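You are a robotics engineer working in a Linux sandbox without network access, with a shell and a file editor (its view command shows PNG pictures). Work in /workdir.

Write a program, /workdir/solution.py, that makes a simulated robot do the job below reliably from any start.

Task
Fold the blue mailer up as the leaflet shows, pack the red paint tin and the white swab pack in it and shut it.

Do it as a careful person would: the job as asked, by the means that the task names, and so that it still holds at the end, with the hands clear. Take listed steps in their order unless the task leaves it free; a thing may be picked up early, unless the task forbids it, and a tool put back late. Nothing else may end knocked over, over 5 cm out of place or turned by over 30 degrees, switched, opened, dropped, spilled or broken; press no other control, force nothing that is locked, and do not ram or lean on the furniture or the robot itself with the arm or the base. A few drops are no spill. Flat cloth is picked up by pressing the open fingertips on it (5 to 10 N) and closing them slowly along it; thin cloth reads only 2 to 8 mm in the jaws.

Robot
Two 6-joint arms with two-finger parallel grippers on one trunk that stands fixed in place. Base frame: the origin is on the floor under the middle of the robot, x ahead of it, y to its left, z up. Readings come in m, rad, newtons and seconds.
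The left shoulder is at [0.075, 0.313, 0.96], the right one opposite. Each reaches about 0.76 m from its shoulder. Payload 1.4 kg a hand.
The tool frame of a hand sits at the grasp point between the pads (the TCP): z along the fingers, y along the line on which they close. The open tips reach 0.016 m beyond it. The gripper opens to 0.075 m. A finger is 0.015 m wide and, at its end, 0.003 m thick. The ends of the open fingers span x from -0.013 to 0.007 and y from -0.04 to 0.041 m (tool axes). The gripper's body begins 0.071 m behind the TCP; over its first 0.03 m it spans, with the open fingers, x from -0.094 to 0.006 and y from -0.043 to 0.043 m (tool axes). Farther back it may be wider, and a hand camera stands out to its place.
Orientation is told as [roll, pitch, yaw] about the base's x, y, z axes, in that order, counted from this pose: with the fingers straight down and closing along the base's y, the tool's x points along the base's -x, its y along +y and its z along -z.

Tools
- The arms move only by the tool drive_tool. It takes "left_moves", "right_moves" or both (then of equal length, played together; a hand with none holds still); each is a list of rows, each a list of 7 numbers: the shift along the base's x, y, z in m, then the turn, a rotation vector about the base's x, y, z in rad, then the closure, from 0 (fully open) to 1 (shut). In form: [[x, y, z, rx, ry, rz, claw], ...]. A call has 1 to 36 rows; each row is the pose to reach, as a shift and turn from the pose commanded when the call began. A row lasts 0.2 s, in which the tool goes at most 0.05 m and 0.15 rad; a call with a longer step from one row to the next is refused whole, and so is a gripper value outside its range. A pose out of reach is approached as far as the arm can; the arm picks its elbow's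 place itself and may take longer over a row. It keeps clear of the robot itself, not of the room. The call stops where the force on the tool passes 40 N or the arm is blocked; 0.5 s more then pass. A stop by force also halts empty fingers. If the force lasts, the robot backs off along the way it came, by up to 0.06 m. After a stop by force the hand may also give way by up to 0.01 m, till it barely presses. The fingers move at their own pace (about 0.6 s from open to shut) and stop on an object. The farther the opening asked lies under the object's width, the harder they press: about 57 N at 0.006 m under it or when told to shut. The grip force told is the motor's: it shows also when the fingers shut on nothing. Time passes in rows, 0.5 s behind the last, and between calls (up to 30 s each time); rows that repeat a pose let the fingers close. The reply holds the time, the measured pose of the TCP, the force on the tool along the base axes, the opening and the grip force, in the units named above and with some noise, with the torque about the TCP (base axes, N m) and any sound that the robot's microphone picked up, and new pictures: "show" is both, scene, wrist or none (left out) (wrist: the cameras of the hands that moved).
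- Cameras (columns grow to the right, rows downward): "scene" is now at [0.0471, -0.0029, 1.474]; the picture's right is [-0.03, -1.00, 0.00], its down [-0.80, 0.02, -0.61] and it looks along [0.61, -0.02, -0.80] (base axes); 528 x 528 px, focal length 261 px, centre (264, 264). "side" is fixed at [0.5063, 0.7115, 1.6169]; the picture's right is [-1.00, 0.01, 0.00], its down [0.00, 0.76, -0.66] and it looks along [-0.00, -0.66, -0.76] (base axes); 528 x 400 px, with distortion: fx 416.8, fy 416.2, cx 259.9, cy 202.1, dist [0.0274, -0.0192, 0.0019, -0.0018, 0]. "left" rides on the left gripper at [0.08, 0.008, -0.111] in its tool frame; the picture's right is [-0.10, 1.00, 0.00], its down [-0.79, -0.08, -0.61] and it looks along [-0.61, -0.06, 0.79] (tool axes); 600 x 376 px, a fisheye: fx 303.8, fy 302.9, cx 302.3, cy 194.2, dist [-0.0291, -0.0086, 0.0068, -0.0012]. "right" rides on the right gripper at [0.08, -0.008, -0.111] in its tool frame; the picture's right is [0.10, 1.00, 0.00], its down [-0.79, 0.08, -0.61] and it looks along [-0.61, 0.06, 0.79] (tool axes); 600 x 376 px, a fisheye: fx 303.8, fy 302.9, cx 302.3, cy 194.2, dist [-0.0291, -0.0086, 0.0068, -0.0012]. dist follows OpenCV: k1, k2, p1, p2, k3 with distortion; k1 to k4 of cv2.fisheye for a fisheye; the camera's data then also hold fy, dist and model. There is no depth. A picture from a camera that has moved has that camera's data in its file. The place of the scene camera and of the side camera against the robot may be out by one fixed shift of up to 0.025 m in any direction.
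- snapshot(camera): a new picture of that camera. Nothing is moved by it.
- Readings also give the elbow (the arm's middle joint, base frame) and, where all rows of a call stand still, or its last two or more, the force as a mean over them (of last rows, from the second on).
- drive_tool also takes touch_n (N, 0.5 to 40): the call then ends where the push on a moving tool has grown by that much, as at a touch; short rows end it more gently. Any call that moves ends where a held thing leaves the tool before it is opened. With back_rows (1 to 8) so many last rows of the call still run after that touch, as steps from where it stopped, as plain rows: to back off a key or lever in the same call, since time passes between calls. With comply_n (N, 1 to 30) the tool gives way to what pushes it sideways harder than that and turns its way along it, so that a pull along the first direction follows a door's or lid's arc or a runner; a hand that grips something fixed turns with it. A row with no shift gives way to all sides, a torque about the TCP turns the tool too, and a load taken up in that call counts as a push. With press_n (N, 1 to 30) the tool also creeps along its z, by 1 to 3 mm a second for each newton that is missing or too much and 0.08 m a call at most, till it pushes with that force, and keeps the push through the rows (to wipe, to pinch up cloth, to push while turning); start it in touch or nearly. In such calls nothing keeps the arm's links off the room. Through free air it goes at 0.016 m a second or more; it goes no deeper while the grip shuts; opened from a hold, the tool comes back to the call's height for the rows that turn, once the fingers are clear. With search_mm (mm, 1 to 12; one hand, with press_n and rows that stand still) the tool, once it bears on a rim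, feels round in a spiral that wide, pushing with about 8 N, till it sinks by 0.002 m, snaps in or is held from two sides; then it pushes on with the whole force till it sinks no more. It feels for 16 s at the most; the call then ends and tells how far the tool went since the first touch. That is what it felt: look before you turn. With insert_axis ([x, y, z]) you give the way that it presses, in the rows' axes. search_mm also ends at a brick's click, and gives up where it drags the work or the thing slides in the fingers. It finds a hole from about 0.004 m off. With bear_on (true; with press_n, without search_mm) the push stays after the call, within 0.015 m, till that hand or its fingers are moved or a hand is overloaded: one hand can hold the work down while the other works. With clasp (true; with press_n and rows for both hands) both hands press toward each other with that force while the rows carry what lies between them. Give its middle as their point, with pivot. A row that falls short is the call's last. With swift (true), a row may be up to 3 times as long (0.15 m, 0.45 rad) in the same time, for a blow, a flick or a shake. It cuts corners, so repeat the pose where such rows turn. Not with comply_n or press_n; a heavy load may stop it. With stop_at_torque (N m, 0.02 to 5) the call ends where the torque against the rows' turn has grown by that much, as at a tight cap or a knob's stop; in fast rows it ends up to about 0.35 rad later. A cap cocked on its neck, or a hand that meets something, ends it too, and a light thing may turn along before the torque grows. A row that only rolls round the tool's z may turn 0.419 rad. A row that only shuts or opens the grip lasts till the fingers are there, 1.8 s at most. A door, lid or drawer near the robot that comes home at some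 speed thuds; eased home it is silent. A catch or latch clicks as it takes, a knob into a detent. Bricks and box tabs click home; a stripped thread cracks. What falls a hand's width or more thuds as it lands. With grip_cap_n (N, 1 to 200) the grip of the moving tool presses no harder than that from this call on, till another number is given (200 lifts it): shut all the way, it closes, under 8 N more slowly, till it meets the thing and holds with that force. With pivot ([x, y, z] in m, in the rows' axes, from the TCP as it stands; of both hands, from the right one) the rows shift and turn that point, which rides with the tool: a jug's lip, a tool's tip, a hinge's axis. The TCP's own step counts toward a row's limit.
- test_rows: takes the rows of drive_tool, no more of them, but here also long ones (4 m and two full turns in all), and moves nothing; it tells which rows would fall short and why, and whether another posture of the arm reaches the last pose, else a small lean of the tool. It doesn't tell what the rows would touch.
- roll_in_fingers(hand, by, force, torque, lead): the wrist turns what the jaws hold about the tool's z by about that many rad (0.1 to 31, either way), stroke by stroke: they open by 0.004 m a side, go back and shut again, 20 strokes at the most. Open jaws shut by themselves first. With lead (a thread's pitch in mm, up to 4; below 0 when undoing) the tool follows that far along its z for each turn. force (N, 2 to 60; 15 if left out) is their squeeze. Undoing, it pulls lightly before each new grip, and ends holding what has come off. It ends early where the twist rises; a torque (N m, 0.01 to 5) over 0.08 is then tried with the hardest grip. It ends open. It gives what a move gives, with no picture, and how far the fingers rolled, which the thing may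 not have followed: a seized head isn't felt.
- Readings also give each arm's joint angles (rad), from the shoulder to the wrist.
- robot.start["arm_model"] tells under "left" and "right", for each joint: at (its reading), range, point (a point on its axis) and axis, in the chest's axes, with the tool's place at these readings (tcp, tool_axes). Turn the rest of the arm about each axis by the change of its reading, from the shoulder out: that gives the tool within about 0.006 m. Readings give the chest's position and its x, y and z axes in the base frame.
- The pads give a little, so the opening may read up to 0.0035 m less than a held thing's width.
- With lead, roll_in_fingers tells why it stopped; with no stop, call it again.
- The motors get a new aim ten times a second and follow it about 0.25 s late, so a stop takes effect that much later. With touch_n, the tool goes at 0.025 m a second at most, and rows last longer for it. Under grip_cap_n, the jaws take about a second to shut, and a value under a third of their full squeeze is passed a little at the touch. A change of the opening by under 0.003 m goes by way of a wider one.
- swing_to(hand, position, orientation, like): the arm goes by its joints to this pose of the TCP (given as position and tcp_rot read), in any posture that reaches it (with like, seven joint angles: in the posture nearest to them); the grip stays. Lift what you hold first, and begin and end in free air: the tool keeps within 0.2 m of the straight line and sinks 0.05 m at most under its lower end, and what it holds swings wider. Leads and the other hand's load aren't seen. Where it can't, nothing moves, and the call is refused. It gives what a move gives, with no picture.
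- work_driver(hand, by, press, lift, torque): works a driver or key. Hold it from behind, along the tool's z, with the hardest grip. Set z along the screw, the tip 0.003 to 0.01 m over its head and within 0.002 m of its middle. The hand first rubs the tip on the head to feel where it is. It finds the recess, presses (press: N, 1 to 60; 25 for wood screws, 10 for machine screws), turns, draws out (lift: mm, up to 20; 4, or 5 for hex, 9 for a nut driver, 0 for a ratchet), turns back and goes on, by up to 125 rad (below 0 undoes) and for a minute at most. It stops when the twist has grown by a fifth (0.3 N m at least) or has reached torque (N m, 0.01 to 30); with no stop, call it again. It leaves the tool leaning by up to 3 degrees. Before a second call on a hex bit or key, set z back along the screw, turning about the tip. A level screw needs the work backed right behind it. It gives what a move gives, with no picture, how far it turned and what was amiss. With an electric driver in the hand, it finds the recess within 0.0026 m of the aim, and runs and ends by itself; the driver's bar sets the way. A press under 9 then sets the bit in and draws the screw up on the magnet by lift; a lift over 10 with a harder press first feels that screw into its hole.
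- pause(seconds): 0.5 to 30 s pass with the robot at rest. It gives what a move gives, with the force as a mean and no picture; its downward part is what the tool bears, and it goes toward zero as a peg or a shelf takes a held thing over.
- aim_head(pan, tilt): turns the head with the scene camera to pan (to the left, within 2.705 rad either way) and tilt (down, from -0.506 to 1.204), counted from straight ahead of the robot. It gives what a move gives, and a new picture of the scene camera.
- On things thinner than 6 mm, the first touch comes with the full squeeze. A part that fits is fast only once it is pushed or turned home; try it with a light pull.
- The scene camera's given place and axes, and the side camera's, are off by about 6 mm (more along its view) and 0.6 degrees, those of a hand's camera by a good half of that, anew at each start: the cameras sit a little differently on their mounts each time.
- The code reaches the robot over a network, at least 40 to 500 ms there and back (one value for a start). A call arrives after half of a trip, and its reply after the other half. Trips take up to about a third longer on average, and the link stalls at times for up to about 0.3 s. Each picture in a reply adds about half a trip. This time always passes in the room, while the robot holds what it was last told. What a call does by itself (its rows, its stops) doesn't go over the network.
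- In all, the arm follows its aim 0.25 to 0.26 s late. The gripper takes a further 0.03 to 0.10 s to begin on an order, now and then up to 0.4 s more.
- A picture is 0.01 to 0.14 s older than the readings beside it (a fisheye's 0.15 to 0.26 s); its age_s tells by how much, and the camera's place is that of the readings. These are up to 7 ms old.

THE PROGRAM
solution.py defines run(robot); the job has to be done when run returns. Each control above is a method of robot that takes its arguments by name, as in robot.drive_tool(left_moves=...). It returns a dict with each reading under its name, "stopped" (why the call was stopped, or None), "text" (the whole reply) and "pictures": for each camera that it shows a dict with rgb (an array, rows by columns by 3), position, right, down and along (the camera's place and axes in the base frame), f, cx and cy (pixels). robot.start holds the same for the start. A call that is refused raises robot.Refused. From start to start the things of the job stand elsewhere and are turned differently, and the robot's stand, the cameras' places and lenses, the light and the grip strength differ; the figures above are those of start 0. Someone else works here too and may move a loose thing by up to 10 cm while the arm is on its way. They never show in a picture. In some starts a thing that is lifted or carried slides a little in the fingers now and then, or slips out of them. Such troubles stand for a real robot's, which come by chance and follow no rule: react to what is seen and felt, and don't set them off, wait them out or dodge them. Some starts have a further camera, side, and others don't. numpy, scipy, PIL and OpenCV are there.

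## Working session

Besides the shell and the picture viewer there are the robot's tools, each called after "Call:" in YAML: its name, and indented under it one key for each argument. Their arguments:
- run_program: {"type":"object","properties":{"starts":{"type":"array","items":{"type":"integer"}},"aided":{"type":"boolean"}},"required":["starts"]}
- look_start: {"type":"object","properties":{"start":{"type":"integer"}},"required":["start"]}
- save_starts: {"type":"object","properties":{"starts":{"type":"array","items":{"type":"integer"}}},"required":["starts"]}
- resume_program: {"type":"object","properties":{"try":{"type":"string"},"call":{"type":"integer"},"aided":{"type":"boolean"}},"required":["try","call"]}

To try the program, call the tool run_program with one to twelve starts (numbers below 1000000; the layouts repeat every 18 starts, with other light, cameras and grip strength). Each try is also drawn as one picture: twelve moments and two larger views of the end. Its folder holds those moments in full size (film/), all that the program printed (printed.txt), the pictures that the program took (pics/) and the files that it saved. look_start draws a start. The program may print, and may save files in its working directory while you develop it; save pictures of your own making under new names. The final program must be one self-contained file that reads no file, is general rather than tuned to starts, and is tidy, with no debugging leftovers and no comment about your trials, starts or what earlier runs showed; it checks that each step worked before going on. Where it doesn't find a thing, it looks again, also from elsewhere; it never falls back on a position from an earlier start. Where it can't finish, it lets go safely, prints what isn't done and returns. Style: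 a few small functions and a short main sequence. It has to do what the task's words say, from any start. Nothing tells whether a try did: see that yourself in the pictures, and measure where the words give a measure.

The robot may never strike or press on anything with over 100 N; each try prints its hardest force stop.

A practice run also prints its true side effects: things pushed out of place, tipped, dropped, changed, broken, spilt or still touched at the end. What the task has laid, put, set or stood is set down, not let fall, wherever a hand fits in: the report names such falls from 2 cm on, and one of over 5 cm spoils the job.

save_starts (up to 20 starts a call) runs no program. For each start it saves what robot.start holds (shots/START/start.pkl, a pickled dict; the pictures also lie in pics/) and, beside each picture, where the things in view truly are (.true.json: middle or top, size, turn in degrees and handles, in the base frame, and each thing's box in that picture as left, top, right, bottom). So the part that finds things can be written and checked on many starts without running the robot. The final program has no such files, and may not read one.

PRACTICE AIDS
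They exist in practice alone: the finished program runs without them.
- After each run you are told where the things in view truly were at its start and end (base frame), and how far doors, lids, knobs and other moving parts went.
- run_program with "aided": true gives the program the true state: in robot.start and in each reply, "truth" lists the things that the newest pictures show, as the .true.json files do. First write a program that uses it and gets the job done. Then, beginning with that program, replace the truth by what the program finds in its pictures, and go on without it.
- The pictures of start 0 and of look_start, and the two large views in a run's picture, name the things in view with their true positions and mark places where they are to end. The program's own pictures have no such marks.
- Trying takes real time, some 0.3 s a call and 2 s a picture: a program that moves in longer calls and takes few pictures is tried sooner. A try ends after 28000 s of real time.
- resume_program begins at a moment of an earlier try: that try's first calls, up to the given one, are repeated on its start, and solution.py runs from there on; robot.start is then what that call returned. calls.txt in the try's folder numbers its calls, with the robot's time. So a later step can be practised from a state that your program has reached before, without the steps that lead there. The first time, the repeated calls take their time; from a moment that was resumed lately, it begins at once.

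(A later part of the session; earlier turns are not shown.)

Call:
run_program:
  starts: [33,18,29,6,12,17,19,22,25,26,31,34]
  aided: true

```text
start 33: the program ran to its end; ended at 618 s after 360 calls; force stops 0; side effects: none; picture: runs/082_start33/film.png
truly, at the start (base frame, m): blue mailer middle [0.284, -0.054, 0.741], turned -54.0 degrees; red paint tin middle [0.442, 0.273, 0.749], turned -134.0 degrees; blue mailer inside top [0.288, -0.052, 0.743], turned -54.0 degrees; white swab pack middle [0.258, -0.412, 0.75], turned -158.0 degrees; blue mailer right front ear middle [0.282, -0.205, 0.741], turned to -0.0 degrees (shut 90.0, open 0.0); blue mailer left back ear middle [0.286, 0.097, 0.741], turned to 0.0 degrees (shut 90.0, open 0.0); blue mailer left lid wing middle [0.367, 0.142, 0.741], turned to 0.0 degrees (shut 90.0, open 0.0); blue mailer right wall top middle [0.382, -0.19, 0.741], turned to 0.0 degrees (shut 90.0, open 0.0); blue mailer right inner wall middle [0.403, -0.218, 0.741], turned to 0.0 degrees (shut 90.0, open 0.0); blue mailer right outer wall middle [0.361, -0.16, 0.741], turned to -0.0 degrees (shut 90.0, open 0.0); blue mailer back wall middle [0.359, -0.001, 0.741], turned to -0.0 degrees (shut 90.0, open 0.0); blue mailer lid middle [0.431, 0.052, 0.741], turned to -0.0 degrees (shut 90.0, open 0.0); blue mailer left outer wall middle [0.207, 0.052, 0.741], turned to -0.0 degrees (shut 90.0, open 0.0); blue mailer left wall top middle [0.186, 0.081, 0.741], turned to 0.0 degrees (shut 90.0, open 0.0); blue mailer left inner wall middle [0.166, 0.109, 0.741], turned to 0.0 degrees (shut 90.0, open 0.0); blue mailer front wall middle [0.21, -0.108, 0.741], turned to 0.0 degrees (shut 90.0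, open 0.0)
truly, at the end (base frame, m): blue mailer middle [0.356, 0.007, 0.741], turned -93.0 degrees; blue mailer left wall top middle [0.361, 0.103, 0.807], turned to 86.8 degrees (shut 90.0, open 0.0); blue mailer left lid wing middle [0.363, 0.094, 0.796], turned to 89.3 degrees (shut 90.0, open 0.0); blue mailer left outer wall middle [0.361, 0.106, 0.774], turned to 89.5 degrees (shut 90.0, open 0.0); blue mailer left inner wall middle [0.361, 0.099, 0.775], turned to 92.6 degrees (shut 90.0, open 0.0); blue mailer left front ear middle [0.325, 0.104, 0.775], turned to 89.5 degrees (shut 90.0, open 0.0); blue mailer right wall top middle [0.351, -0.088, 0.807], turned to 88.7 degrees (shut 90.0, open 0.0); blue mailer right lid wing middle [0.354, -0.08, 0.796], turned to 88.9 degrees (shut 90.0, open 0.0); blue mailer right outer wall middle [0.35, -0.091, 0.774], turned to 89.5 degrees (shut 90.0, open 0.0); blue mailer lid middle [0.364, 0.007, 0.819], turned to 82.0 degrees (shut 90.0, open 0.0); blue mailer right inner wall middle [0.351, -0.084, 0.775], turned to 90.6 degrees (shut 90.0, open 0.0); blue mailer right front ear middle [0.315, -0.086, 0.775], turned to 89.5 degrees (shut 90.0, open 0.0); blue mailer tuck flap middle [0.303, 0.01, 0.803], turned to 90.9 degrees (shut 90.0, open 0.0); blue mailer front wall middle [0.294, 0.011, 0.774], turned to 84.0 degrees (shut 90.0, open 0.0); blue mailer back wall middle [0.417, 0.004, 0.774], turned to 85.2 degrees (shut 90.0, open 0.0); mailer leaflet middle [0.698, -0.113, 0.873], turned -90.0 degrees
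truly, parts that move: blue mailer right front ear turns from 90 (shut) to 0 (open) degrees: -0 at the start, -0 to 166.6 on the way, 89.5 at the end; blue mailer left back ear turns from 90 (shut) to 0 (open) degrees: 0 at the start, -7.9 to 172 on the way, 89.5 at the end; blue mailer left lid wing turns from 90 (shut) to 0 (open) degrees: 0 at the start, -0.3 to 169.8 on the way, 89.3 at the end; blue mailer right wall top turns from 90 (shut) to 0 (open) degrees: 0 at the start, -0.1 to 90.2 on the way, 88.7 at the end; blue mailer right inner wall turns from 90 (shut) to 0 (open) degrees: 0 at the start, -0.1 to 111 on the way, 90.6 at the end; blue mailer right outer wall turns from 90 (shut) to 0 (open) degrees: -0 at the start, -0 to 90.4 on the way, 89.5 at the end; blue mailer back wall turns from 90 (shut) to 0 (open) degrees: -0 at the start, -0 to 139.1 on the way, 85.2 at the end; blue mailer lid turns from 90 (shut) to 0 (open) degrees: -0 at the start, -17.2 to 97.1 on the way, 82 at the end

start 18: the program ran to its end; ended at 738 s after 456 calls; force stops 0; side effects: none; picture: runs/082_start18/film.png
truly, at the start (base frame, m): blue mailer middle [0.447, 0.069, 0.741], turned -67.0 degrees; red paint tin middle [0.642, 0.345, 0.749], turned -39.0 degrees; blue mailer inside top [0.451, 0.071, 0.743], turned -67.0 degrees; white swab pack middle [0.668, -0.35, 0.75], turned 31.0 degrees; blue mailer left inner wall middle [0.367, 0.254, 0.741], turned to 0.0 degrees (shut 90.0, open 0.0); blue mailer left wall top middle [0.381, 0.222, 0.741], turned to 0.0 degrees (shut 90.0, open 0.0); blue mailer left outer wall middle [0.395, 0.189, 0.741], turned to -0.0 degrees (shut 90.0, open 0.0); blue mailer left back ear middle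 [0.482, 0.216, 0.741], turned to 0.0 degrees (shut 90.0, open 0.0); blue mailer right front ear middle [0.413, -0.078, 0.741], turned to -0.0 degrees (shut 90.0, open 0.0); blue mailer left lid wing middle [0.57, 0.243, 0.741], turned to 0.0 degrees (shut 90.0, open 0.0)
truly, at the end (base frame, m): blue mailer middle [0.365, 0.006, 0.741], turned -71.0 degrees; blue mailer left wall top middle [0.335, 0.096, 0.807], turned to 87.1 degrees (shut 90.0, open 0.0); blue mailer right wall top middle [0.396, -0.084, 0.807], turned to 88.1 degrees (shut 90.0, open 0.0); blue mailer left lid wing middle [0.334, 0.087, 0.819], turned to 89.0 degrees (shut 90.0, open 0.0); blue mailer right lid wing middle [0.389, -0.078, 0.819], turned to 90.3 degrees (shut 90.0, open 0.0); blue mailer left outer wall middle [0.334, 0.099, 0.774], turned to 89.6 degrees (shut 90.0, open 0.0); blue mailer right outer wall middle [0.397, -0.088, 0.774], turned to 89.6 degrees (shut 90.0, open 0.0); blue mailer left front ear middle [0.301, 0.085, 0.775], turned to 89.5 degrees (shut 90.0, open 0.0); blue mailer left inner wall middle [0.336, 0.092, 0.775], turned to 92.3 degrees (shut 90.0, open 0.0); blue mailer right front ear middle [0.361, -0.096, 0.775], turned to 89.6 degrees (shut 90.0, open 0.0); blue mailer right inner wall middle [0.394, -0.081, 0.775], turned to 91.3 degrees (shut 90.0, open 0.0); blue mailer lid middle [0.375, 0.009, 0.839], turned to 54.6 degrees (shut 90.0, open 0.0); blue mailer tuck flap middle [0.305, -0.014, 0.858], turned to 60.9 degrees (shut 90.0, open 0.0); blue mailer front wall middle [0.306, -0.014, 0.774], turned to 84.1 degrees (shut 90.0, open 0.0); blue mailer back wall middle [0.421, 0.024, 0.774], turned to 91.2 degrees (shut 90.0, open 0.0)
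truly, parts that move: blue mailer left inner wall turns from 90 (shut) to 0 (open) degrees: 0 at the start, 0 to 106.4 on the way, 92.3 at the end; blue mailer left wall top turns from 90 (shut) to 0 (open) degrees: 0 at the start, 0 to 93 on the way, 87.1 at the end; blue mailer left outer wall turns from 90 (shut) to 0 (open) degrees: -0 at the start, -0.1 to 90.4 on the way, 89.6 at the end; blue mailer left back ear turns from 90 (shut) to 0 (open) degrees: 0 at the start, -5.2 to 172 on the way, 89.5 at the end; blue mailer right front ear turns from 90 (shut) to 0 (open) degrees: -0 at the start, -1.4 to 172 on the way, 89.6 at the end; blue mailer left lid wing turns from 90 (shut) to 0 (open) degrees: 0 at the start, -0.4 to 167.6 on the way, 89 at the end; blue mailer left front ear turns from 90 (shut) to 0 (open) degrees: -0 at the start, -0.1 to 165.4 on the way, 89.5 at the end; blue mailer front wall turns from 90 (shut) to 0 (open) degrees: 0 at the start, -0.2 to 88.8 on the way, 84.1 at the end
Not done: the lid is not shut

start 29: the program ran to its end; ended at 582 s after 346 calls; force stops 0; side effects: none; picture: runs/082_start29/film.png
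truly, at the start (base frame, m): blue mailer middle [0.296, -0.025, 0.741], turned -75.0 degrees; red paint tin middle [0.351, 0.33, 0.749], turned -66.0 degrees; blue mailer inside top [0.3, -0.024, 0.743], turned -75.0 degrees; white swab pack middle [0.414, -0.356, 0.75], turned 127.0 degrees; blue mailer left back ear middle [0.351, 0.115, 0.741], turned to 0.0 degrees (shut 90.0, open 0.0); blue mailer left outer wall middle [0.262, 0.101, 0.741], turned to -0.0 degrees (shut 90.0, open 0.0); blue mailer left wall top middle [0.252, 0.135, 0.741], turned to 0.0 degrees (shut 90.0, open 0.0); blue mailer left inner wall middle [0.243, 0.169, 0.741], turned to 0.0 degrees (shut 90.0, open 0.0); blue mailer left lid wing middle [0.442, 0.13, 0.741], turned to 0.0 degrees (shut 90.0, open 0.0); blue mailer back wall middle [0.385, -0.001, 0.741], turned to -0.0 degrees (shut 90.0, open 0.0); blue mailer left front ear middle [0.177, 0.068, 0.741], turned to -0.0 degrees (shut 90.0, open 0.0); blue mailer right outer wall middle [0.331, -0.152, 0.741], turned to -0.0 degrees (shut 90.0, open 0.0); blue mailer right wall top middle [0.34, -0.186, 0.741], turned to 0.0 degrees (shut 90.0, open 0.0); blue mailer right front ear middle [0.241, -0.166, 0.741], turned to -0.0 degrees (shut 90.0, open 0.0); blue mailer right inner wall middle [0.35, -0.22, 0.741], turned to 0.0 degrees (shut 90.0, open 0.0); blue mailer lid middle [0.471, 0.023, 0.741], turned to -0.0 degrees (shut 90.0, open 0.0)
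truly, at the end (base frame, m): blue mailer middle [0.373, 0.003, 0.741], turned -93.0 degrees; blue mailer left wall top middle [0.378, 0.098, 0.807], turned to 86.8 degrees (shut 90.0, open 0.0); blue mailer left outer wall middle [0.378, 0.102, 0.774], turned to 89.5 degrees (shut 90.0, open 0.0); blue mailer left lid wing middle [0.38, 0.091, 0.79], turned to 88.9 degrees (shut 90.0, open 0.0); blue mailer left front ear middle [0.342, 0.1, 0.775], turned to 89.5 degrees (shut 90.0, open 0.0); blue mailer right wall top middle [0.369, -0.092, 0.807], turned to 87.5 degrees (shut 90.0, open 0.0); blue mailer right lid wing middle [0.372, -0.084, 0.79], turned to 88.9 degrees (shut 90.0, open 0.0); blue mailer right outer wall middle [0.369, -0.095, 0.774], turned to 89.5 degrees (shut 90.0, open 0.0); blue mailer right inner wall middle [0.369, -0.088, 0.775], turned to 91.9 degrees (shut 90.0, open 0.0); blue mailer right front ear middle [0.333, -0.09, 0.775], turned to 89.5 degrees (shut 90.0, open 0.0); blue mailer lid middle [0.38, 0.003, 0.814], turned to 86.2 degrees (shut 90.0, open 0.0); blue mailer tuck flap middle [0.319, 0.006, 0.793], turned to 89.6 degrees (shut 90.0, open 0.0); blue mailer front wall middle [0.311, 0.006, 0.774], turned to 84.0 degrees (shut 90.0, open 0.0); blue mailer back wall middle [0.434, 0.0, 0.774], turned to 86.1 degrees (shut 90.0, open 0.0); mailer leaflet middle [0.747, 0.044, 0.873], turned -90.0 degrees
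truly, parts that move: blue mailer left back ear turns from 90 (shut) to 0 (open) degrees: 0 at the start, -5.7 to 172 on the way, 89.5 at the end; blue mailer left outer wall turns from 90 (shut) to 0 (open) degrees: -0 at the start, -0.1 to 90.4 on the way, 89.5 at the end; blue mailer left wall top turns from 90 (shut) to 0 (open) degrees: 0 at the start, 0 to 90.1 on the way, 86.8 at the end; blue mailer left inner wall turns from 90 (shut) to 0 (open) degrees: 0 at the start, 0 to 110.7 on the way, 92.5 at the end; blue mailer left lid wing turns from 90 (shut) to 0 (open) degrees: 0 at the start, 0 to 167.5 on the way, 88.9 at the end; blue mailer back wall turns from 90 (shut) to 0 (open) degrees: -0 at the start, -0 to 139.5 on the way, 86.1 at the end; blue mailer left front ear turns from 90 (shut) to 0 (open) degrees: -0 at the start, -0 to 161.8 on the way, 89.5 at the end; blue mailer right outer wall turns from 90 (shut) to 0 (open) degrees: -0 at the start, -0 to 90.4 on the way, 89.5 at the end

start 6: the program ran to its end; ended at 758 s after 394 calls; force stops 0; side effects: none; picture: runs/082_start6/film.png
truly, at the start (base frame, m): blue mailer middle [0.393, 0.061, 0.741], turned -81.0 degrees; red paint tin middle [0.438, 0.381, 0.749], turned 3.0 degrees; blue mailer inside top [0.397, 0.062, 0.743], turned -81.0 degrees; white swab pack middle [0.311, -0.238, 0.75], turned 136.0 degrees; blue mailer left inner wall middle [0.362, 0.261, 0.741], turned to 0.0 degrees (shut 90.0, open 0.0); blue mailer left wall top middle [0.368, 0.226, 0.741], turned to 0.0 degrees (shut 90.0, open 0.0); blue mailer left front ear middle [0.285, 0.168, 0.741], turned to -0.0 degrees (shut 90.0, open 0.0); blue mailer left outer wall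 middle [0.373, 0.191, 0.741], turned to -0.0 degrees (shut 90.0, open 0.0); blue mailer right front ear middle [0.322, -0.072, 0.741], turned to -0.0 degrees (shut 90.0, open 0.0); blue mailer front wall middle [0.302, 0.048, 0.741], turned to 0.0 degrees (shut 90.0, open 0.0); blue mailer right outer wall middle [0.412, -0.068, 0.741], turned to -0.0 degrees (shut 90.0, open 0.0); blue mailer left back ear middle [0.464, 0.194, 0.741], turned to 0.0 degrees (shut 90.0, open 0.0); blue mailer right wall top middle [0.418, -0.104, 0.741], turned to 0.0 degrees (shut 90.0, open 0.0); blue mailer right inner wall middle [0.423, -0.139, 0.741], turned to 0.0 degrees (shut 90.0, open 0.0); blue mailer back wall middle [0.483, 0.075, 0.741], turned to -0.0 degrees (shut 90.0, open 0.0); blue mailer right back ear middle [0.5, -0.045, 0.741], turned to 0.0 degrees (shut 90.0, open 0.0)
truly, at the end (base frame, m): blue mailer middle [0.384, -0.001, 0.741], turned -93.0 degrees; blue mailer left wall top middle [0.389, 0.094, 0.807], turned to 86.3 degrees (shut 90.0, open 0.0); blue mailer left lid wing middle [0.389, 0.085, 0.804], turned to 92.0 degrees (shut 90.0, open 0.0); blue mailer left outer wall middle [0.389, 0.098, 0.774], turned to 89.5 degrees (shut 90.0, open 0.0); blue mailer left front ear middle [0.353, 0.096, 0.775], turned to 89.5 degrees (shut 90.0, open 0.0); blue mailer right lid wing middle [0.388, -0.112, 0.83], turned to -8.3 degrees (shut 90.0, open 0.0); blue mailer right wall top middle [0.379, -0.096, 0.807], turned to 87.9 degrees (shut 90.0, open 0.0); blue mailer right outer wall middle [0.379, -0.099, 0.774], turned to 89.5 degrees (shut 90.0, open 0.0); blue mailer right inner wall middle [0.379, -0.092, 0.775], turned to 91.5 degrees (shut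 90.0, open 0.0); blue mailer right front ear middle [0.343, -0.094, 0.775], turned to 89.5 degrees (shut 90.0, open 0.0); blue mailer lid middle [0.393, -0.001, 0.827], turned to 73.5 degrees (shut 90.0, open 0.0); blue mailer tuck flap middle [0.331, 0.002, 0.819], turned to 93.2 degrees (shut 90.0, open 0.0); blue mailer front wall middle [0.321, 0.003, 0.774], turned to 83.9 degrees (shut 90.0, open 0.0); blue mailer back wall middle [0.445, -0.004, 0.774], turned to 86.0 degrees (shut 90.0, open 0.0); mailer leaflet middle [0.79, 0.052, 0.873], turned -87.0 degrees
truly, parts that move: blue mailer left inner wall turns from 90 (shut) to 0 (open) degrees: 0 at the start, 0 to 111.4 on the way, 93 at the end; blue mailer left wall top turns from 90 (shut) to 0 (open) degrees: 0 at the start, 0 to 88.9 on the way, 86.3 at the end; blue mailer left front ear turns from 90 (shut) to 0 (open) degrees: -0 at the start, -0 to 161.3 on the way, 89.5 at the end; blue mailer left outer wall turns from 90 (shut) to 0 (open) degrees: -0 at the start, -0.1 to 90.4 on the way, 89.5 at the end; blue mailer right front ear turns from 90 (shut) to 0 (open) degrees: -0 at the start, -0 to 165.7 on the way, 89.5 at the end; blue mailer front wall turns from 90 (shut) to 0 (open) degrees: 0 at the start, -0.5 to 88.8 on the way, 83.9 at the end; blue mailer right outer wall turns from 90 (shut) to 0 (open) degrees: -0 at the start, -0 to 90.5 on the way, 89.5 at the end; blue mailer left back ear turns from 90 (shut) to 0 (open) degrees: 0 at the start, -5.1 to 171.1 on the way, 89.5 at the end

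start 12: the program ran to its end; ended at 791 s after 364 calls; force stops 0; side effects: none; picture: runs/082_start12/film.png
truly, at the start (base frame, m): blue mailer middle [0.438, -0.028, 0.741], turned -88.0 degrees; red paint tin middle [0.34, 0.253, 0.749], turned -107.0 degrees; blue mailer inside top [0.442, -0.028, 0.743], turned -88.0 degrees; white swab pack middle [0.574, -0.423, 0.75], turned -169.0 degrees; blue mailer left front ear middle [0.344, 0.09, 0.741], turned to -0.0 degrees (shut 90.0, open 0.0); blue mailer front wall middle [0.347, -0.032, 0.741], turned to 0.0 degrees (shut 90.0, open 0.0); blue mailer left outer wall middle [0.434, 0.102, 0.741], turned to -0.0 degrees (shut 90.0, open 0.0); blue mailer left wall top middle [0.433, 0.138, 0.741], turned to 0.0 degrees (shut 90.0, open 0.0); blue mailer left inner wall middle [0.431, 0.174, 0.741], turned to 0.0 degrees (shut 90.0, open 0.0); blue mailer left back ear middle [0.524, 0.096, 0.741], turned to 0.0 degrees (shut 90.0, open 0.0); blue mailer right front ear middle [0.352, -0.153, 0.741], turned to -0.0 degrees (shut 90.0, open 0.0); blue mailer back wall middle [0.53, -0.025, 0.741], turned to -0.0 degrees (shut 90.0, open 0.0); blue mailer right inner wall middle [0.445, -0.23, 0.741], turned to 0.0 degrees (shut 90.0, open 0.0); blue mailer right outer wall middle [0.443, -0.159, 0.741], turned to -0.0 degrees (shut 90.0, open 0.0); blue mailer right wall top middle [0.444, -0.195, 0.741], turned to 0.0 degrees (shut 90.0, open 0.0)
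truly, at the end (base frame, m): blue mailer middle [0.388, -0.002, 0.741], turned -95.0 degrees; blue mailer left wall top middle [0.396, 0.093, 0.807], turned to 86.4 degrees (shut 90.0, open 0.0); blue mailer left outer wall middle [0.396, 0.097, 0.774], turned to 89.5 degrees (shut 90.0, open 0.0); blue mailer left front ear middle [0.36, 0.096, 0.775], turned to 89.5 degrees (shut 90.0, open 0.0); blue mailer left lid wing middle [0.398, 0.083, 0.787], turned to 93.5 degrees (shut 90.0, open 0.0); blue mailer left inner wall middle [0.395, 0.089, 0.775], turned to 92.9 degrees (shut 90.0, open 0.0); blue mailer right wall top middle [0.38, -0.097, 0.807], turned to 88.2 degrees (shut 90.0, open 0.0); blue mailer right lid wing middle [0.384, -0.087, 0.787], turned to 92.7 degrees (shut 90.0, open 0.0); blue mailer right outer wall middle [0.38, -0.1, 0.774], turned to 89.5 degrees (shut 90.0, open 0.0); blue mailer right inner wall middle [0.38, -0.093, 0.775], turned to 91.1 degrees (shut 90.0, open 0.0); blue mailer right front ear middle [0.344, -0.093, 0.775], turned to 89.5 degrees (shut 90.0, open 0.0); blue mailer lid middle [0.393, -0.002, 0.811], turned to 88.5 degrees (shut 90.0, open 0.0); blue mailer tuck flap middle [0.333, 0.003, 0.787], turned to 88.7 degrees (shut 90.0, open 0.0); blue mailer front wall middle [0.326, 0.004, 0.774], turned to 84.0 degrees (shut 90.0, open 0.0); blue mailer back wall middle [0.448, -0.007, 0.774], turned to 86.8 degrees (shut 90.0, open 0.0)
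truly, parts that move: blue mailer left front ear turns from 90 (shut) to 0 (open) degrees: -0 at the start, -0 to 167.7 on the way, 89.5 at the end; blue mailer front wall turns from 90 (shut) to 0 (open) degrees: 0 at the start, 0 to 87.9 on the way, 84 at the end; blue mailer left outer wall turns from 90 (shut) to 0 (open) degrees: -0 at the start, -0.1 to 90.5 on the way, 89.5 at the end; blue mailer left wall top turns from 90 (shut) to 0 (open) degrees: 0 at the start, 0 to 89.3 on the way, 86.4 at the end; blue mailer left inner wall turns from 90 (shut) to 0 (open) degrees: 0 at the start, 0 to 111.2 on the way, 92.9 at the end; blue mailer left back ear turns from 90 (shut) to 0 (open) degrees: 0 at the start, -6.1 to 172 on the way, 89.5 at the end; blue mailer right front ear turns from 90 (shut) to 0 (open) degrees: -0 at the start, -0 to 168.6 on the way, 89.5 at the end; blue mailer back wall turns from 90 (shut) to 0 (open) degrees: -0 at the start, -0 to 139.2 on the way, 86.8 at the end

start 17: the program ran to its end; ended at 720 s after 335 calls; force stops 0; side effects: none; picture: runs/082_start17/film.png
truly, at the start (base frame, m): blue mailer middle [0.404, -0.054, 0.741], turned -72.0 degrees; red paint tin middle [0.49, 0.293, 0.749], turned 42.0 degrees; blue mailer inside top [0.408, -0.052, 0.743], turned -72.0 degrees; white swab pack middle [0.534, -0.421, 0.75], turned 75.0 degrees; blue mailer left wall top middle [0.352, 0.105, 0.741], turned to 0.0 degrees (shut 90.0, open 0.0); blue mailer left inner wall middle [0.341, 0.138, 0.741], turned to 0.0 degrees (shut 90.0, open 0.0); blue mailer left outer wall middle [0.363, 0.071, 0.741], turned to -0.0 degrees (shut 90.0, open 0.0); blue mailer left front ear middle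 [0.281, 0.034, 0.741], turned to -0.0 degrees (shut 90.0, open 0.0); blue mailer left back ear middle [0.452, 0.09, 0.741], turned to 0.0 degrees (shut 90.0, open 0.0); blue mailer front wall middle [0.317, -0.082, 0.741], turned to 0.0 degrees (shut 90.0, open 0.0); blue mailer back wall middle [0.491, -0.025, 0.741], turned to -0.0 degrees (shut 90.0, open 0.0); blue mailer left lid wing middle [0.543, 0.108, 0.741], turned to 0.0 degrees (shut 90.0, open 0.0); blue mailer lid middle [0.577, 0.003, 0.741], turned to -0.0 degrees (shut 90.0, open 0.0); blue mailer right front ear middle [0.356, -0.197, 0.741], turned to -0.0 degrees (shut 90.0, open 0.0); blue mailer right outer wall middle [0.445, -0.178, 0.741], turned to -0.0 degrees (shut 90.0, open 0.0); blue mailer right back ear middle [0.527, -0.141, 0.741], turned to 0.0 degrees (shut 90.0, open 0.0)
truly, at the end (base frame, m): blue mailer middle [0.38, -0.006, 0.741], turned -94.0 degrees; blue mailer left wall top middle [0.387, 0.089, 0.807], turned to 87.3 degrees (shut 90.0, open 0.0); blue mailer left outer wall middle [0.387, 0.093, 0.774], turned to 89.5 degrees (shut 90.0, open 0.0); blue mailer left lid wing middle [0.387, 0.08, 0.792], turned to 92.8 degrees (shut 90.0, open 0.0); blue mailer left front ear middle [0.351, 0.092, 0.775], turned to 89.5 degrees (shut 90.0, open 0.0); blue mailer left inner wall middle [0.387, 0.085, 0.775], turned to 92.1 degrees (shut 90.0, open 0.0); blue mailer right wall top middle [0.373, -0.101, 0.807], turned to 88.3 degrees (shut 90.0, open 0.0); blue mailer right lid wing middle [0.374, -0.091, 0.792], turned to 93.1 degrees (shut 90.0, open 0.0); blue mailer right outer wall middle [0.373, -0.104, 0.774], turned to 89.5 degrees (shut 90.0, open 0.0);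 blue mailer right front ear middle [0.337, -0.098, 0.775], turned to 89.6 degrees (shut 90.0, open 0.0); blue mailer lid middle [0.385, -0.006, 0.816], turned to 83.1 degrees (shut 90.0, open 0.0); blue mailer tuck flap middle [0.325, -0.002, 0.796], turned to 92.3 degrees (shut 90.0, open 0.0); blue mailer front wall middle [0.318, -0.001, 0.774], turned to 84.0 degrees (shut 90.0, open 0.0)
truly, parts that move: blue mailer left wall top turns from 90 (shut) to 0 (open) degrees: 0 at the start, 0 to 90.9 on the way, 87.3 at the end; blue mailer left inner wall turns from 90 (shut) to 0 (open) degrees: 0 at the start, 0 to 110.5 on the way, 92.1 at the end; blue mailer left outer wall turns from 90 (shut) to 0 (open) degrees: -0 at the start, -0.1 to 90.5 on the way, 89.5 at the end; blue mailer left front ear turns from 90 (shut) to 0 (open) degrees: -0 at the start, -0 to 161.7 on the way, 89.5 at the end; blue mailer left back ear turns from 90 (shut) to 0 (open) degrees: 0 at the start, -5.9 to 172 on the way, 89.5 at the end; blue mailer front wall turns from 90 (shut) to 0 (open) degrees: 0 at the start, 0 to 89.2 on the way, 84 at the end; blue mailer back wall turns from 90 (shut) to 0 (open) degrees: -0 at the start, -0 to 139.1 on the way, 87.8 at the end; blue mailer left lid wing turns from 90 (shut) to 0 (open) degrees: 0 at the start, -0.1 to 168.3 on the way, 92.8 at the end

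start 19: the program ran to its end; ended at 674 s after 365 calls; force stops 0; side effects: none; picture: runs/082_start19/film.png
truly, at the start (base frame, m): blue mailer middle [0.432, -0.026, 0.741], turned -100.0 degrees; red paint tin middle [0.636, 0.208, 0.749], turned -156.0 degrees; blue mailer inside top [0.436, -0.026, 0.743], turned -100.0 degrees; white swab pack middle [0.397, -0.401, 0.75], turned -31.0 degrees; blue mailer right inner wall middle [0.396, -0.224, 0.741], turned to 0.0 degrees (shut 90.0, open 0.0); blue mailer right wall top middle [0.402, -0.19, 0.741], turned to 0.0 degrees (shut 90.0, open 0.0); blue mailer right front ear middle [0.322, -0.129, 0.741], turned to -0.0 degrees (shut 90.0, open 0.0); blue mailer right outer wall middle [0.409, -0.154, 0.741], turned to -0.0 degrees (shut 90.0, open 0.0); blue mailer right back ear middle [0.499, -0.161, 0.741], turned to 0.0 degrees (shut 90.0, open 0.0); blue mailer front wall middle [0.342, -0.009, 0.741], turned to 0.0 degrees (shut 90.0, open 0.0); blue mailer back wall middle [0.522, -0.042, 0.741], turned to -0.0 degrees (shut 90.0, open 0.0); blue mailer right lid wing middle [0.591, -0.167, 0.741], turned to 0.0 degrees (shut 90.0, open 0.0); blue mailer lid middle [0.61, -0.058, 0.741], turned to -0.0 degrees (shut 90.0, open 0.0); blue mailer left front ear middle [0.365, 0.11, 0.741], turned to -0.0 degrees (shut 90.0, open 0.0); blue mailer left inner wall middle [0.468, 0.173, 0.741], turned to 0.0 degrees (shut 90.0, open 0.0); blue mailer left outer wall middle [0.455, 0.103, 0.741], turned to -0.0 degrees (shut 90.0, open 0.0)
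truly, at the end (base frame, m): blue mailer middle [0.381, -0.008, 0.741], turned -94.0 degrees; blue mailer left wall top middle [0.389, 0.087, 0.807], turned to 85.8 degrees (shut 90.0, open 0.0); blue mailer left outer wall middle [0.389, 0.09, 0.774], turned to 89.5 degrees (shut 90.0, open 0.0); blue mailer left lid wing middle [0.391, 0.079, 0.789], turned to 89.1 degrees (shut 90.0, open 0.0); blue mailer left front ear middle [0.353, 0.09, 0.775], turned to 89.5 degrees (shut 90.0, open 0.0); blue mailer left inner wall middle [0.388, 0.083, 0.775], turned to 93.5 degrees (shut 90.0, open 0.0); blue mailer right wall top middle [0.374, -0.103, 0.807], turned to 87.2 degrees (shut 90.0, open 0.0); blue mailer right lid wing middle [0.377, -0.095, 0.789], turned to 90.2 degrees (shut 90.0, open 0.0); blue mailer right outer wall middle [0.374, -0.106, 0.774], turned to 89.5 degrees (shut 90.0, open 0.0); blue mailer right front ear middle [0.338, -0.1, 0.775], turned to 89.5 degrees (shut 90.0, open 0.0); blue mailer lid middle [0.387, -0.008, 0.813], turned to 87.0 degrees (shut 90.0, open 0.0); blue mailer tuck flap middle [0.327, -0.004, 0.79], turned to 89.5 degrees (shut 90.0, open 0.0); blue mailer front wall middle [0.319, -0.003, 0.774], turned to 83.9 degrees (shut 90.0, open 0.0); blue mailer back wall middle [0.442, -0.012, 0.774], turned to 86.6 degrees (shut 90.0, open 0.0)
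truly, parts that move: blue mailer right inner wall turns from 90 (shut) to 0 (open) degrees: 0 at the start, 0 to 111 on the way, 92.1 at the end; blue mailer right wall top turns from 90 (shut) to 0 (open) degrees: 0 at the start, -0.1 to 91.1 on the way, 87.2 at the end; blue mailer right front ear turns from 90 (shut) to 0 (open) degrees: -0 at the start, -0 to 169.9 on the way, 89.5 at the end; blue mailer right outer wall turns from 90 (shut) to 0 (open) degrees: -0 at the start, -0 to 90.7 on the way, 89.5 at the end; blue mailer right back ear turns from 90 (shut) to 0 (open) degrees: 0 at the start, -4.9 to 171.9 on the way, 89.5 at the end; blue mailer front wall turns from 90 (shut) to 0 (open) degrees: 0 at the start, 0 to 89.6 on the way, 83.9 at the end; blue mailer back wall turns from 90 (shut) to 0 (open) degrees: -0 at the start, -0 to 139 on the way, 86.6 at the end; blue mailer right lid wing turns from 90 (shut) to 0 (open) degrees: 0 at the start, -12.8 to 167.1 on the way, 90.2 at the end

start 22: the program ran to its end; ended at 597 s after 335 calls; force stops 0; side effects: none; picture: runs/082_start22/film.png
truly, at the start (base frame, m): blue mailer middle [0.381, -0.094, 0.741], turned -108.0 degrees; red paint tin middle [0.504, 0.193, 0.749], turned -19.0 degrees; blue mailer inside top [0.385, -0.095, 0.743], turned -108.0 degrees; white swab pack middle [0.539, -0.479, 0.75], turned 26.0 degrees; blue mailer right inner wall middle [0.319, -0.286, 0.741], turned to 0.0 degrees (shut 90.0, open 0.0); measuring jug middle [0.62, 0.6, 0.982], turned 100.0 degrees; blue mailer right wall top middle [0.33, -0.253, 0.741], turned to 0.0 degrees (shut 90.0, open 0.0); blue mailer left inner wall middle [0.444, 0.098, 0.741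], turned to 0.0 degrees (shut 90.0, open 0.0); blue mailer right outer wall middle [0.341, -0.218, 0.741], turned to -0.0 degrees (shut 90.0, open 0.0); sponge middle [0.5, 0.76, 0.926]; blue mailer right front ear middle [0.258, -0.181, 0.741], turned to -0.0 degrees (shut 90.0, open 0.0); blue mailer left front ear middle [0.333, 0.049, 0.741], turned to -0.0 degrees (shut 90.0, open 0.0); blue mailer left wall top middle [0.433, 0.065, 0.741], turned to 0.0 degrees (shut 90.0, open 0.0); blue mailer right back ear middle [0.43, -0.237, 0.741], turned to 0.0 degrees (shut 90.0, open 0.0)
truly, at the end (base frame, m): blue mailer middle [0.367, -0.041, 0.741], turned -93.0 degrees; blue mailer left wall top middle [0.373, 0.054, 0.807], turned to 85.2 degrees (shut 90.0, open 0.0); blue mailer left outer wall middle [0.373, 0.057, 0.774], turned to 89.5 degrees (shut 90.0, open 0.0); blue mailer left lid wing middle [0.375, 0.045, 0.789], turned to 90.8 degrees (shut 90.0, open 0.0); blue mailer left front ear middle [0.337, 0.056, 0.775], turned to 89.5 degrees (shut 90.0, open 0.0); blue mailer left inner wall middle [0.373, 0.05, 0.775], turned to 94.1 degrees (shut 90.0, open 0.0); blue mailer right wall top middle [0.361, -0.136, 0.807], turned to 87.9 degrees (shut 90.0, open 0.0); blue mailer right lid wing middle [0.365, -0.127, 0.789], turned to 91.8 degrees (shut 90.0, open 0.0); blue mailer right outer wall middle [0.361, -0.139, 0.774], turned to 89.5 degrees (shut 90.0, open 0.0); blue mailer right inner wall middle [0.362, -0.132, 0.775], turned to 91.4 degrees (shut 90.0, open 0.0); blue mailer right front ear middle [0.325, -0.134, 0.775], turned to 89.5 degrees (shut 90.0, open 0.0); blue mailer lid middle [0.374, -0.041, 0.813], turned to 87.1 degrees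 (shut 90.0, open 0.0); blue mailer tuck flap middle [0.313, -0.038, 0.791], turned to 89.1 degrees (shut 90.0, open 0.0); blue mailer front wall middle [0.305, -0.037, 0.774], turned to 83.9 degrees (shut 90.0, open 0.0); blue mailer back wall middle [0.428, -0.045, 0.774], turned to 85.9 degrees (shut 90.0, open 0.0)
truly, parts that move: blue mailer right inner wall turns from 90 (shut) to 0 (open) degrees: 0 at the start, 0 to 110 on the way, 91.4 at the end; blue mailer right wall top turns from 90 (shut) to 0 (open) degrees: 0 at the start, 0 to 90.3 on the way, 87.9 at the end; blue mailer left inner wall turns from 90 (shut) to 0 (open) degrees: 0 at the start, 0 to 110.8 on the way, 94.1 at the end; blue mailer right outer wall turns from 90 (shut) to 0 (open) degrees: -0 at the start, -0 to 90.8 on the way, 89.5 at the end; blue mailer right front ear turns from 90 (shut) to 0 (open) degrees: -0 at the start, -0 to 172 on the way, 89.5 at the end; blue mailer left front ear turns from 90 (shut) to 0 (open) degrees: -0 at the start, -0 to 162.4 on the way, 89.5 at the end; blue mailer left wall top turns from 90 (shut) to 0 (open) degrees: 0 at the start, 0 to 93 on the way, 85.2 at the end; blue mailer right back ear turns from 90 (shut) to 0 (open) degrees: 0 at the start, -5.2 to 171.3 on the way, 89.5 at the end

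start 25: the program ran to its end; ended at 617 s after 339 calls; force stops 0; side effects: none; picture: runs/082_start25/film.png
truly, at the start (base frame, m): blue mailer middle [0.33, -0.05, 0.741], turned -125.0 degrees; red paint tin middle [0.36, 0.312, 0.749], turned -61.0 degrees; blue mailer inside top [0.333, -0.052, 0.743], turned -125.0 degrees; white swab pack middle [0.571, -0.321, 0.75], turned -64.0 degrees; blue mailer left front ear middle [0.325, 0.101, 0.741], turned to -0.0 degrees (shut 90.0, open 0.0); blue mailer front wall middle [0.255, 0.002, 0.741], turned to 0.0 degrees (shut 90.0, open 0.0); blue mailer left outer wall middle [0.405, 0.057, 0.741], turned to -0.0 degrees (shut 90.0, open 0.0); blue mailer left wall top middle [0.425, 0.087, 0.741], turned to 0.0 degrees (shut 90.0, open 0.0); blue mailer left inner wall middle [0.445, 0.116, 0.741], turned to 0.0 degrees (shut 90.0, open 0.0); blue mailer right front ear middle [0.186, -0.098, 0.741], turned to -0.0 degrees (shut 90.0, open 0.0); blue mailer left back ear middle [0.473, -0.002, 0.741], turned to 0.0 degrees (shut 90.0, open 0.0); blue mailer back wall middle [0.405, -0.103, 0.741], turned to -0.0 degrees (shut 90.0, open 0.0); blue mailer right outer wall middle [0.254, -0.157, 0.741], turned to -0.0 degrees (shut 90.0, open 0.0); blue mailer right wall top middle [0.234, -0.187, 0.741], turned to 0.0 degrees (shut 90.0, open 0.0); blue mailer right lid wing middle [0.415, -0.246, 0.741], turned to 0.0 degrees (shut 90.0, open 0.0); blue mailer right back ear middle [0.334, -0.201, 0.741], turned to 0.0 degrees (shut 90.0, open 0.0)
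truly, at the end (base frame, m): blue mailer middle [0.375, -0.003, 0.741], turned -96.0 degrees; blue mailer left wall top middle [0.385, 0.092, 0.807], turned to 86.9 degrees (shut 90.0, open 0.0); blue mailer left lid wing middle [0.385, 0.083, 0.792], turned to 90.2 degrees (shut 90.0, open 0.0); blue mailer left outer wall middle [0.385, 0.095, 0.774], turned to 89.5 degrees (shut 90.0, open 0.0); blue mailer left front ear middle [0.349, 0.095, 0.775], turned to 89.5 degrees (shut 90.0, open 0.0); blue mailer left inner wall middle [0.384, 0.088, 0.775], turned to 92.5 degrees (shut 90.0, open 0.0); blue mailer right wall top middle [0.366, -0.098, 0.807], turned to 88.7 degrees (shut 90.0, open 0.0); blue mailer right lid wing middle [0.369, -0.089, 0.792], turned to 91.0 degrees (shut 90.0, open 0.0); blue mailer right outer wall middle [0.366, -0.101, 0.774], turned to 89.5 degrees (shut 90.0, open 0.0); blue mailer right inner wall middle [0.367, -0.094, 0.775], turned to 90.6 degrees (shut 90.0, open 0.0); blue mailer lid middle [0.382, -0.004, 0.816], turned to 83.7 degrees (shut 90.0, open 0.0); blue mailer right front ear middle [0.33, -0.094, 0.775], turned to 89.5 degrees (shut 90.0, open 0.0); blue mailer tuck flap middle [0.321, 0.002, 0.797], turned to 91.2 degrees (shut 90.0, open 0.0); blue mailer front wall middle [0.313, 0.003, 0.774], turned to 84.0 degrees (shut 90.0, open 0.0); blue mailer back wall middle [0.436, -0.009, 0.774], turned to 86.5 degrees (shut 90.0, open 0.0); mailer leaflet middle [0.748, -0.096, 0.873], turned -90.0 degrees
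truly, parts that move: blue mailer left front ear turns from 90 (shut) to 0 (open) degrees: -0 at the start, -0 to 164.5 on the way, 89.5 at the end; blue mailer front wall turns from 90 (shut) to 0 (open) degrees: 0 at the start, 0 to 89.1 on the way, 84 at the end; blue mailer left outer wall turns from 90 (shut) to 0 (open) degrees: -0 at the start, -0.1 to 90.4 on the way, 89.5 at the end; blue mailer left wall top turns from 90 (shut) to 0 (open) degrees: 0 at the start, 0 to 94.2 on the way, 86.9 at the end; blue mailer left inner wall turns from 90 (shut) to 0 (open) degrees: 0 at the start, 0 to 110.7 on the way, 92.5 at the end; blue mailer right front ear turns from 90 (shut) to 0 (open) degrees: -0 at the start, -0 to 168 on the way, 89.5 at the end; blue mailer left back ear turns from 90 (shut) to 0 (open) degrees: 0 at the start, -5.5 to 172 on the way, 89.5 at the end; blue mailer back wall turns from 90 (shut) to 0 (open) degrees: -0 at the start, -0 to 139.2 on the way, 86.5 at the end

start 26: the program ran to its end; ended at 761 s after 458 calls; force stops 0; side effects: none; picture: runs/082_start26/film.png
truly, at the start (base frame, m): blue mailer middle [0.309, 0.053, 0.741], turned -67.0 degrees; red paint tin middle [0.378, 0.376, 0.749], turned 141.0 degrees; blue mailer inside top [0.313, 0.054, 0.743], turned -67.0 degrees; white swab pack middle [0.307, -0.279, 0.75], turned 136.0 degrees; blue mailer left back ear middle [0.344, 0.2, 0.741], turned to 0.0 degrees (shut 90.0, open 0.0); blue mailer right outer wall middle [0.361, -0.068, 0.741], turned to -0.0 degrees (shut 90.0, open 0.0); blue mailer right front ear middle [0.274, -0.094, 0.741], turned to -0.0 degrees (shut 90.0, open 0.0); blue mailer right wall top middle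 [0.375, -0.1, 0.741], turned to 0.0 degrees (shut 90.0, open 0.0); blue mailer right inner wall middle [0.389, -0.133, 0.741], turned to 0.0 degrees (shut 90.0, open 0.0); blue mailer left lid wing middle [0.432, 0.227, 0.741], turned to 0.0 degrees (shut 90.0, open 0.0); blue mailer left outer wall middle [0.257, 0.173, 0.741], turned to -0.0 degrees (shut 90.0, open 0.0); blue mailer left wall top middle [0.243, 0.206, 0.741], turned to 0.0 degrees (shut 90.0, open 0.0); blue mailer back wall middle [0.393, 0.089, 0.741], turned to -0.0 degrees (shut 90.0, open 0.0); blue mailer left inner wall middle [0.229, 0.238, 0.741], turned to 0.0 degrees (shut 90.0, open 0.0); blue mailer right back ear middle [0.44, -0.023, 0.741], turned to 0.0 degrees (shut 90.0, open 0.0); blue mailer lid middle [0.476, 0.125, 0.741], turned to -0.0 degrees (shut 90.0, open 0.0)
truly, at the end (base frame, m): blue mailer middle [0.299, 0.001, 0.741], turned -86.0 degrees; blue mailer right wall top middle [0.306, -0.094, 0.807], turned to 87.5 degrees (shut 90.0, open 0.0); blue mailer left wall top middle [0.291, 0.096, 0.807], turned to 87.3 degrees (shut 90.0, open 0.0); blue mailer right lid wing middle [0.307, -0.085, 0.818], turned to 91.1 degrees (shut 90.0, open 0.0); blue mailer left lid wing middle [0.293, 0.087, 0.818], turned to 91.1 degrees (shut 90.0, open 0.0); blue mailer left outer wall middle [0.291, 0.099, 0.774], turned to 89.5 degrees (shut 90.0, open 0.0); blue mailer right outer wall middle [0.306, -0.098, 0.774], turned to 89.5 degrees (shut 90.0, open 0.0); blue mailer left front ear middle [0.255, 0.093, 0.775], turned to 89.5 degrees (shut 90.0, open 0.0); blue mailer right front ear middle [0.27, -0.097, 0.775], turned to 89.5 degrees (shut 90.0, open 0.0);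 blue mailer left inner wall middle [0.291, 0.092, 0.775], turned to 92.0 degrees (shut 90.0, open 0.0); blue mailer right inner wall middle [0.306, -0.09, 0.775], turned to 91.9 degrees (shut 90.0, open 0.0); blue mailer lid middle [0.314, 0.002, 0.838], turned to 60.2 degrees (shut 90.0, open 0.0); blue mailer tuck flap middle [0.239, -0.004, 0.881], turned to 11.8 degrees (shut 90.0, open 0.0); blue mailer front wall middle [0.236, -0.004, 0.774], turned to 83.9 degrees (shut 90.0, open 0.0)
truly, parts that move: blue mailer left back ear turns from 90 (shut) to 0 (open) degrees: 0 at the start, -5.9 to 172 on the way, 89.5 at the end; blue mailer right outer wall turns from 90 (shut) to 0 (open) degrees: -0 at the start, -0 to 90.4 on the way, 89.5 at the end; blue mailer right front ear turns from 90 (shut) to 0 (open) degrees: -0 at the start, -0 to 166.7 on the way, 89.5 at the end; blue mailer right wall top turns from 90 (shut) to 0 (open) degrees: 0 at the start, -0.1 to 90 on the way, 87.5 at the end; blue mailer right inner wall turns from 90 (shut) to 0 (open) degrees: 0 at the start, -0.1 to 109 on the way, 91.9 at the end; blue mailer left lid wing turns from 90 (shut) to 0 (open) degrees: 0 at the start, -0.1 to 168.6 on the way, 91.1 at the end; blue mailer left outer wall turns from 90 (shut) to 0 (open) degrees: -0 at the start, -0.1 to 90.4 on the way, 89.5 at the end; blue mailer left wall top turns from 90 (shut) to 0 (open) degrees: 0 at the start, 0 to 92.6 on the way, 87.3 at the end
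Not done: the lid is not shut

start 31: the program ran to its end; ended at 99 s after 53 calls; force stops 0; side effects: none; picture: runs/082_start31/film.png
truly, at the start (base frame, m): blue mailer middle [0.439, -0.055, 0.741], turned -84.0 degrees; red paint tin middle [0.586, 0.311, 0.749], turned -91.0 degrees; blue mailer inside top [0.443, -0.055, 0.743], turned -84.0 degrees; white swab pack middle [0.619, -0.37, 0.75], turned -122.0 degrees; blue mailer right inner wall middle [0.459, -0.256, 0.741], turned to 0.0 degrees (shut 90.0, open 0.0); blue mailer right front ear middle [0.361, -0.185, 0.741], turned to -0.0 degrees (shut 90.0, open 0.0); blue mailer right wall top middle [0.455, -0.221, 0.741], turned to 0.0 degrees (shut 90.0, open 0.0); blue mailer left inner wall middle [0.418, 0.146, 0.741], turned to 0.0 degrees (shut 90.0, open 0.0); blue mailer right outer wall middle [0.452, -0.186, 0.741], turned to -0.0 degrees (shut 90.0, open 0.0); blue mailer left wall top middle [0.422, 0.111, 0.741], turned to 0.0 degrees (shut 90.0, open 0.0); measuring jug middle [0.67, 0.65, 0.982], turned 100.0 degrees
truly, at the end (base frame, m): blue mailer middle [0.439, -0.055, 0.741], turned -84.0 degrees; red paint tin middle [0.49, 0.264, 0.749], turned 180.0 degrees; blue mailer inside top [0.443, -0.055, 0.743], turned -84.0 degrees; white swab pack middle [0.696, -0.355, 0.75], turned -103.0 degrees; blue mailer left inner wall middle [0.418, 0.146, 0.741], turned to 0.0 degrees (shut 90.0, open 0.0); blue mailer right front ear middle [0.361, -0.185, 0.741], turned to -0.0 degrees (shut 90.0, open 0.0); blue mailer left wall top middle [0.422, 0.111, 0.741], turned to 0.0 degrees (shut 90.0, open 0.0); blue mailer right inner wall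 middle [0.459, -0.256, 0.741], turned to 0.0 degrees (shut 90.0, open 0.0); blue mailer left front ear middle [0.337, 0.056, 0.741], turned to -0.0 degrees (shut 90.0, open 0.0); blue mailer right wall top middle [0.455, -0.221, 0.741], turned to 0.0 degrees (shut 90.0, open 0.0); blue mailer left outer wall middle [0.425, 0.075, 0.741], turned to -0.0 degrees (shut 90.0, open 0.0); blue mailer right outer wall middle [0.452, -0.186, 0.741], turned to -0.0 degrees (shut 90.0, open 0.0); blue mailer left back ear middle [0.516, 0.074, 0.741], turned to 0.0 degrees (shut 90.0, open 0.0); blue mailer front wall middle [0.348, -0.064, 0.741], turned to 0.0 degrees (shut 90.0, open 0.0); blue mailer right back ear middle [0.54, -0.167, 0.741], turned to 0.0 degrees (shut 90.0, open 0.0); blue mailer left lid wing middle [0.609, 0.074, 0.741], turned to 0.0 degrees (shut 90.0, open 0.0)
truly, parts that move: blue mailer right inner wall turns from 90 (shut) to 0 (open) degrees: 0 at the start, 0 to 0 on the way, 0 at the end; blue mailer right front ear turns from 90 (shut) to 0 (open) degrees: -0 at the start, -0 to -0 on the way, -0 at the end; blue mailer right wall top turns from 90 (shut) to 0 (open) degrees: 0 at the start, 0 to 0 on the way, 0 at the end; blue mailer left inner wall turns from 90 (shut) to 0 (open) degrees: 0 at the start, 0 to 0 on the way, 0 at the end; blue mailer right outer wall turns from 90 (shut) to 0 (open) degrees: -0 at the start, -0 to -0 on the way, -0 at the end; blue mailer left wall top turns from 90 (shut) to 0 (open) degrees: 0 at the start, 0 to 0 on the way, 0 at the end; blue mailer left outer wall turns from 90 (shut) to 0 (open) degrees: -0 at the start, -0 to -0 on the way, -0 at the end; blue mailer left front ear turns from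 90 (shut) to 0 (open) degrees: -0 at the start, -0 to -0 on the way, -0 at the end
Not done: the swab pack lies out of reach

start 34: the program ran to its end; ended at 655 s after 391 calls; force stops 1, the hardest at 42 N; side effects: none; picture: runs/082_start34/film.png
truly, at the start (base frame, m): blue mailer middle [0.321, -0.111, 0.741], turned -84.0 degrees; red paint tin middle [0.44, 0.133, 0.749], turned 76.0 degrees; blue mailer inside top [0.325, -0.11, 0.743], turned -84.0 degrees; white swab pack middle [0.331, -0.417, 0.75], turned -56.0 degrees; blue mailer left outer wall middle [0.307, 0.019, 0.741], turned to -0.0 degrees (shut 90.0, open 0.0); blue mailer left front ear middle [0.219, 0.0, 0.741], turned to -0.0 degrees (shut 90.0, open 0.0); blue mailer left wall top middle [0.304, 0.055, 0.741], turned to 0.0 degrees (shut 90.0, open 0.0); blue mailer left inner wall middle [0.3, 0.09, 0.741], turned to 0.0 degrees (shut 90.0, open 0.0); blue mailer left back ear middle [0.398, 0.019, 0.741], turned to 0.0 degrees (shut 90.0, open 0.0); blue mailer front wall middle [0.231, -0.12, 0.741], turned to 0.0 degrees (shut 90.0, open 0.0); blue mailer back wall middle [0.412, -0.101, 0.741], turned to -0.0 degrees (shut 90.0, open 0.0); blue mailer right front ear middle [0.244, -0.241, 0.741], turned to -0.0 degrees (shut 90.0, open 0.0); blue mailer right wall top middle [0.339, -0.277, 0.741], turned to 0.0 degrees (shut 90.0, open 0.0); blue mailer right outer wall middle [0.335, -0.241, 0.741], turned to -0.0 degrees (shut 90.0, open 0.0); blue mailer right inner wall middle [0.343, -0.312, 0.741], turned to 0.0 degrees (shut 90.0, open 0.0); blue mailer left lid wing middle [0.491, 0.019, 0.741], turned to 0.0 degrees (shut 90.0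, open 0.0)
truly, at the end (base frame, m): blue mailer middle [0.343, -0.043, 0.741], turned -101.0 degrees; blue mailer left wall top middle [0.36, 0.05, 0.807], turned to 86.6 degrees (shut 90.0, open 0.0); blue mailer left outer wall middle [0.361, 0.054, 0.774], turned to 89.6 degrees (shut 90.0, open 0.0); blue mailer left lid wing middle [0.359, 0.042, 0.787], turned to 90.7 degrees (shut 90.0, open 0.0); blue mailer left front ear middle [0.324, 0.057, 0.775], turned to 89.8 degrees (shut 90.0, open 0.0); blue mailer left inner wall middle [0.359, 0.047, 0.775], turned to 92.8 degrees (shut 90.0, open 0.0); blue mailer right wall top middle [0.325, -0.137, 0.807], turned to 80.2 degrees (shut 90.0, open 0.0); blue mailer right lid wing middle [0.328, -0.129, 0.787], turned to 89.0 degrees (shut 90.0, open 0.0); blue mailer right outer wall middle [0.325, -0.14, 0.774], turned to 89.6 degrees (shut 90.0, open 0.0); blue mailer right inner wall middle [0.326, -0.133, 0.776], turned to 99.1 degrees (shut 90.0, open 0.0); blue mailer right front ear middle [0.29, -0.13, 0.775], turned to 89.5 degrees (shut 90.0, open 0.0); blue mailer lid middle [0.346, -0.044, 0.811], turned to 87.1 degrees (shut 90.0, open 0.0); blue mailer tuck flap middle [0.288, -0.033, 0.787], turned to 90.3 degrees (shut 90.0, open 0.0); blue mailer front wall middle [0.281, -0.032, 0.774], turned to 83.8 degrees (shut 90.0, open 0.0); measuring jug middle [0.57, 0.55, 0.982], turned 100.0 degrees
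truly, parts that move: blue mailer left outer wall turns from 90 (shut) to 0 (open) degrees: -0 at the start, -0.1 to 90.4 on the way, 89.6 at the end; blue mailer left front ear turns from 90 (shut) to 0 (open) degrees: -0 at the start, -0 to 161.7 on the way, 89.8 at the end; blue mailer left wall top turns from 90 (shut) to 0 (open) degrees: 0 at the start, 0 to 98.3 on the way, 86.6 at the end; blue mailer left inner wall turns from 90 (shut) to 0 (open) degrees: 0 at the start, 0 to 111.3 on the way, 92.8 at the end; blue mailer left back ear turns from 90 (shut) to 0 (open) degrees: 0 at the start, -5.7 to 172 on the way, 89.5 at the end; blue mailer front wall turns from 90 (shut) to 0 (open) degrees: 0 at the start, 0 to 90.8 on the way, 83.8 at the end; blue mailer back wall turns from 90 (shut) to 0 (open) degrees: -0 at the start, -0 to 139.4 on the way, 88.3 at the end; blue mailer right front ear turns from 90 (shut) to 0 (open) degrees: -0 at the start, -0 to 168.4 on the way, 89.5 at the end
```

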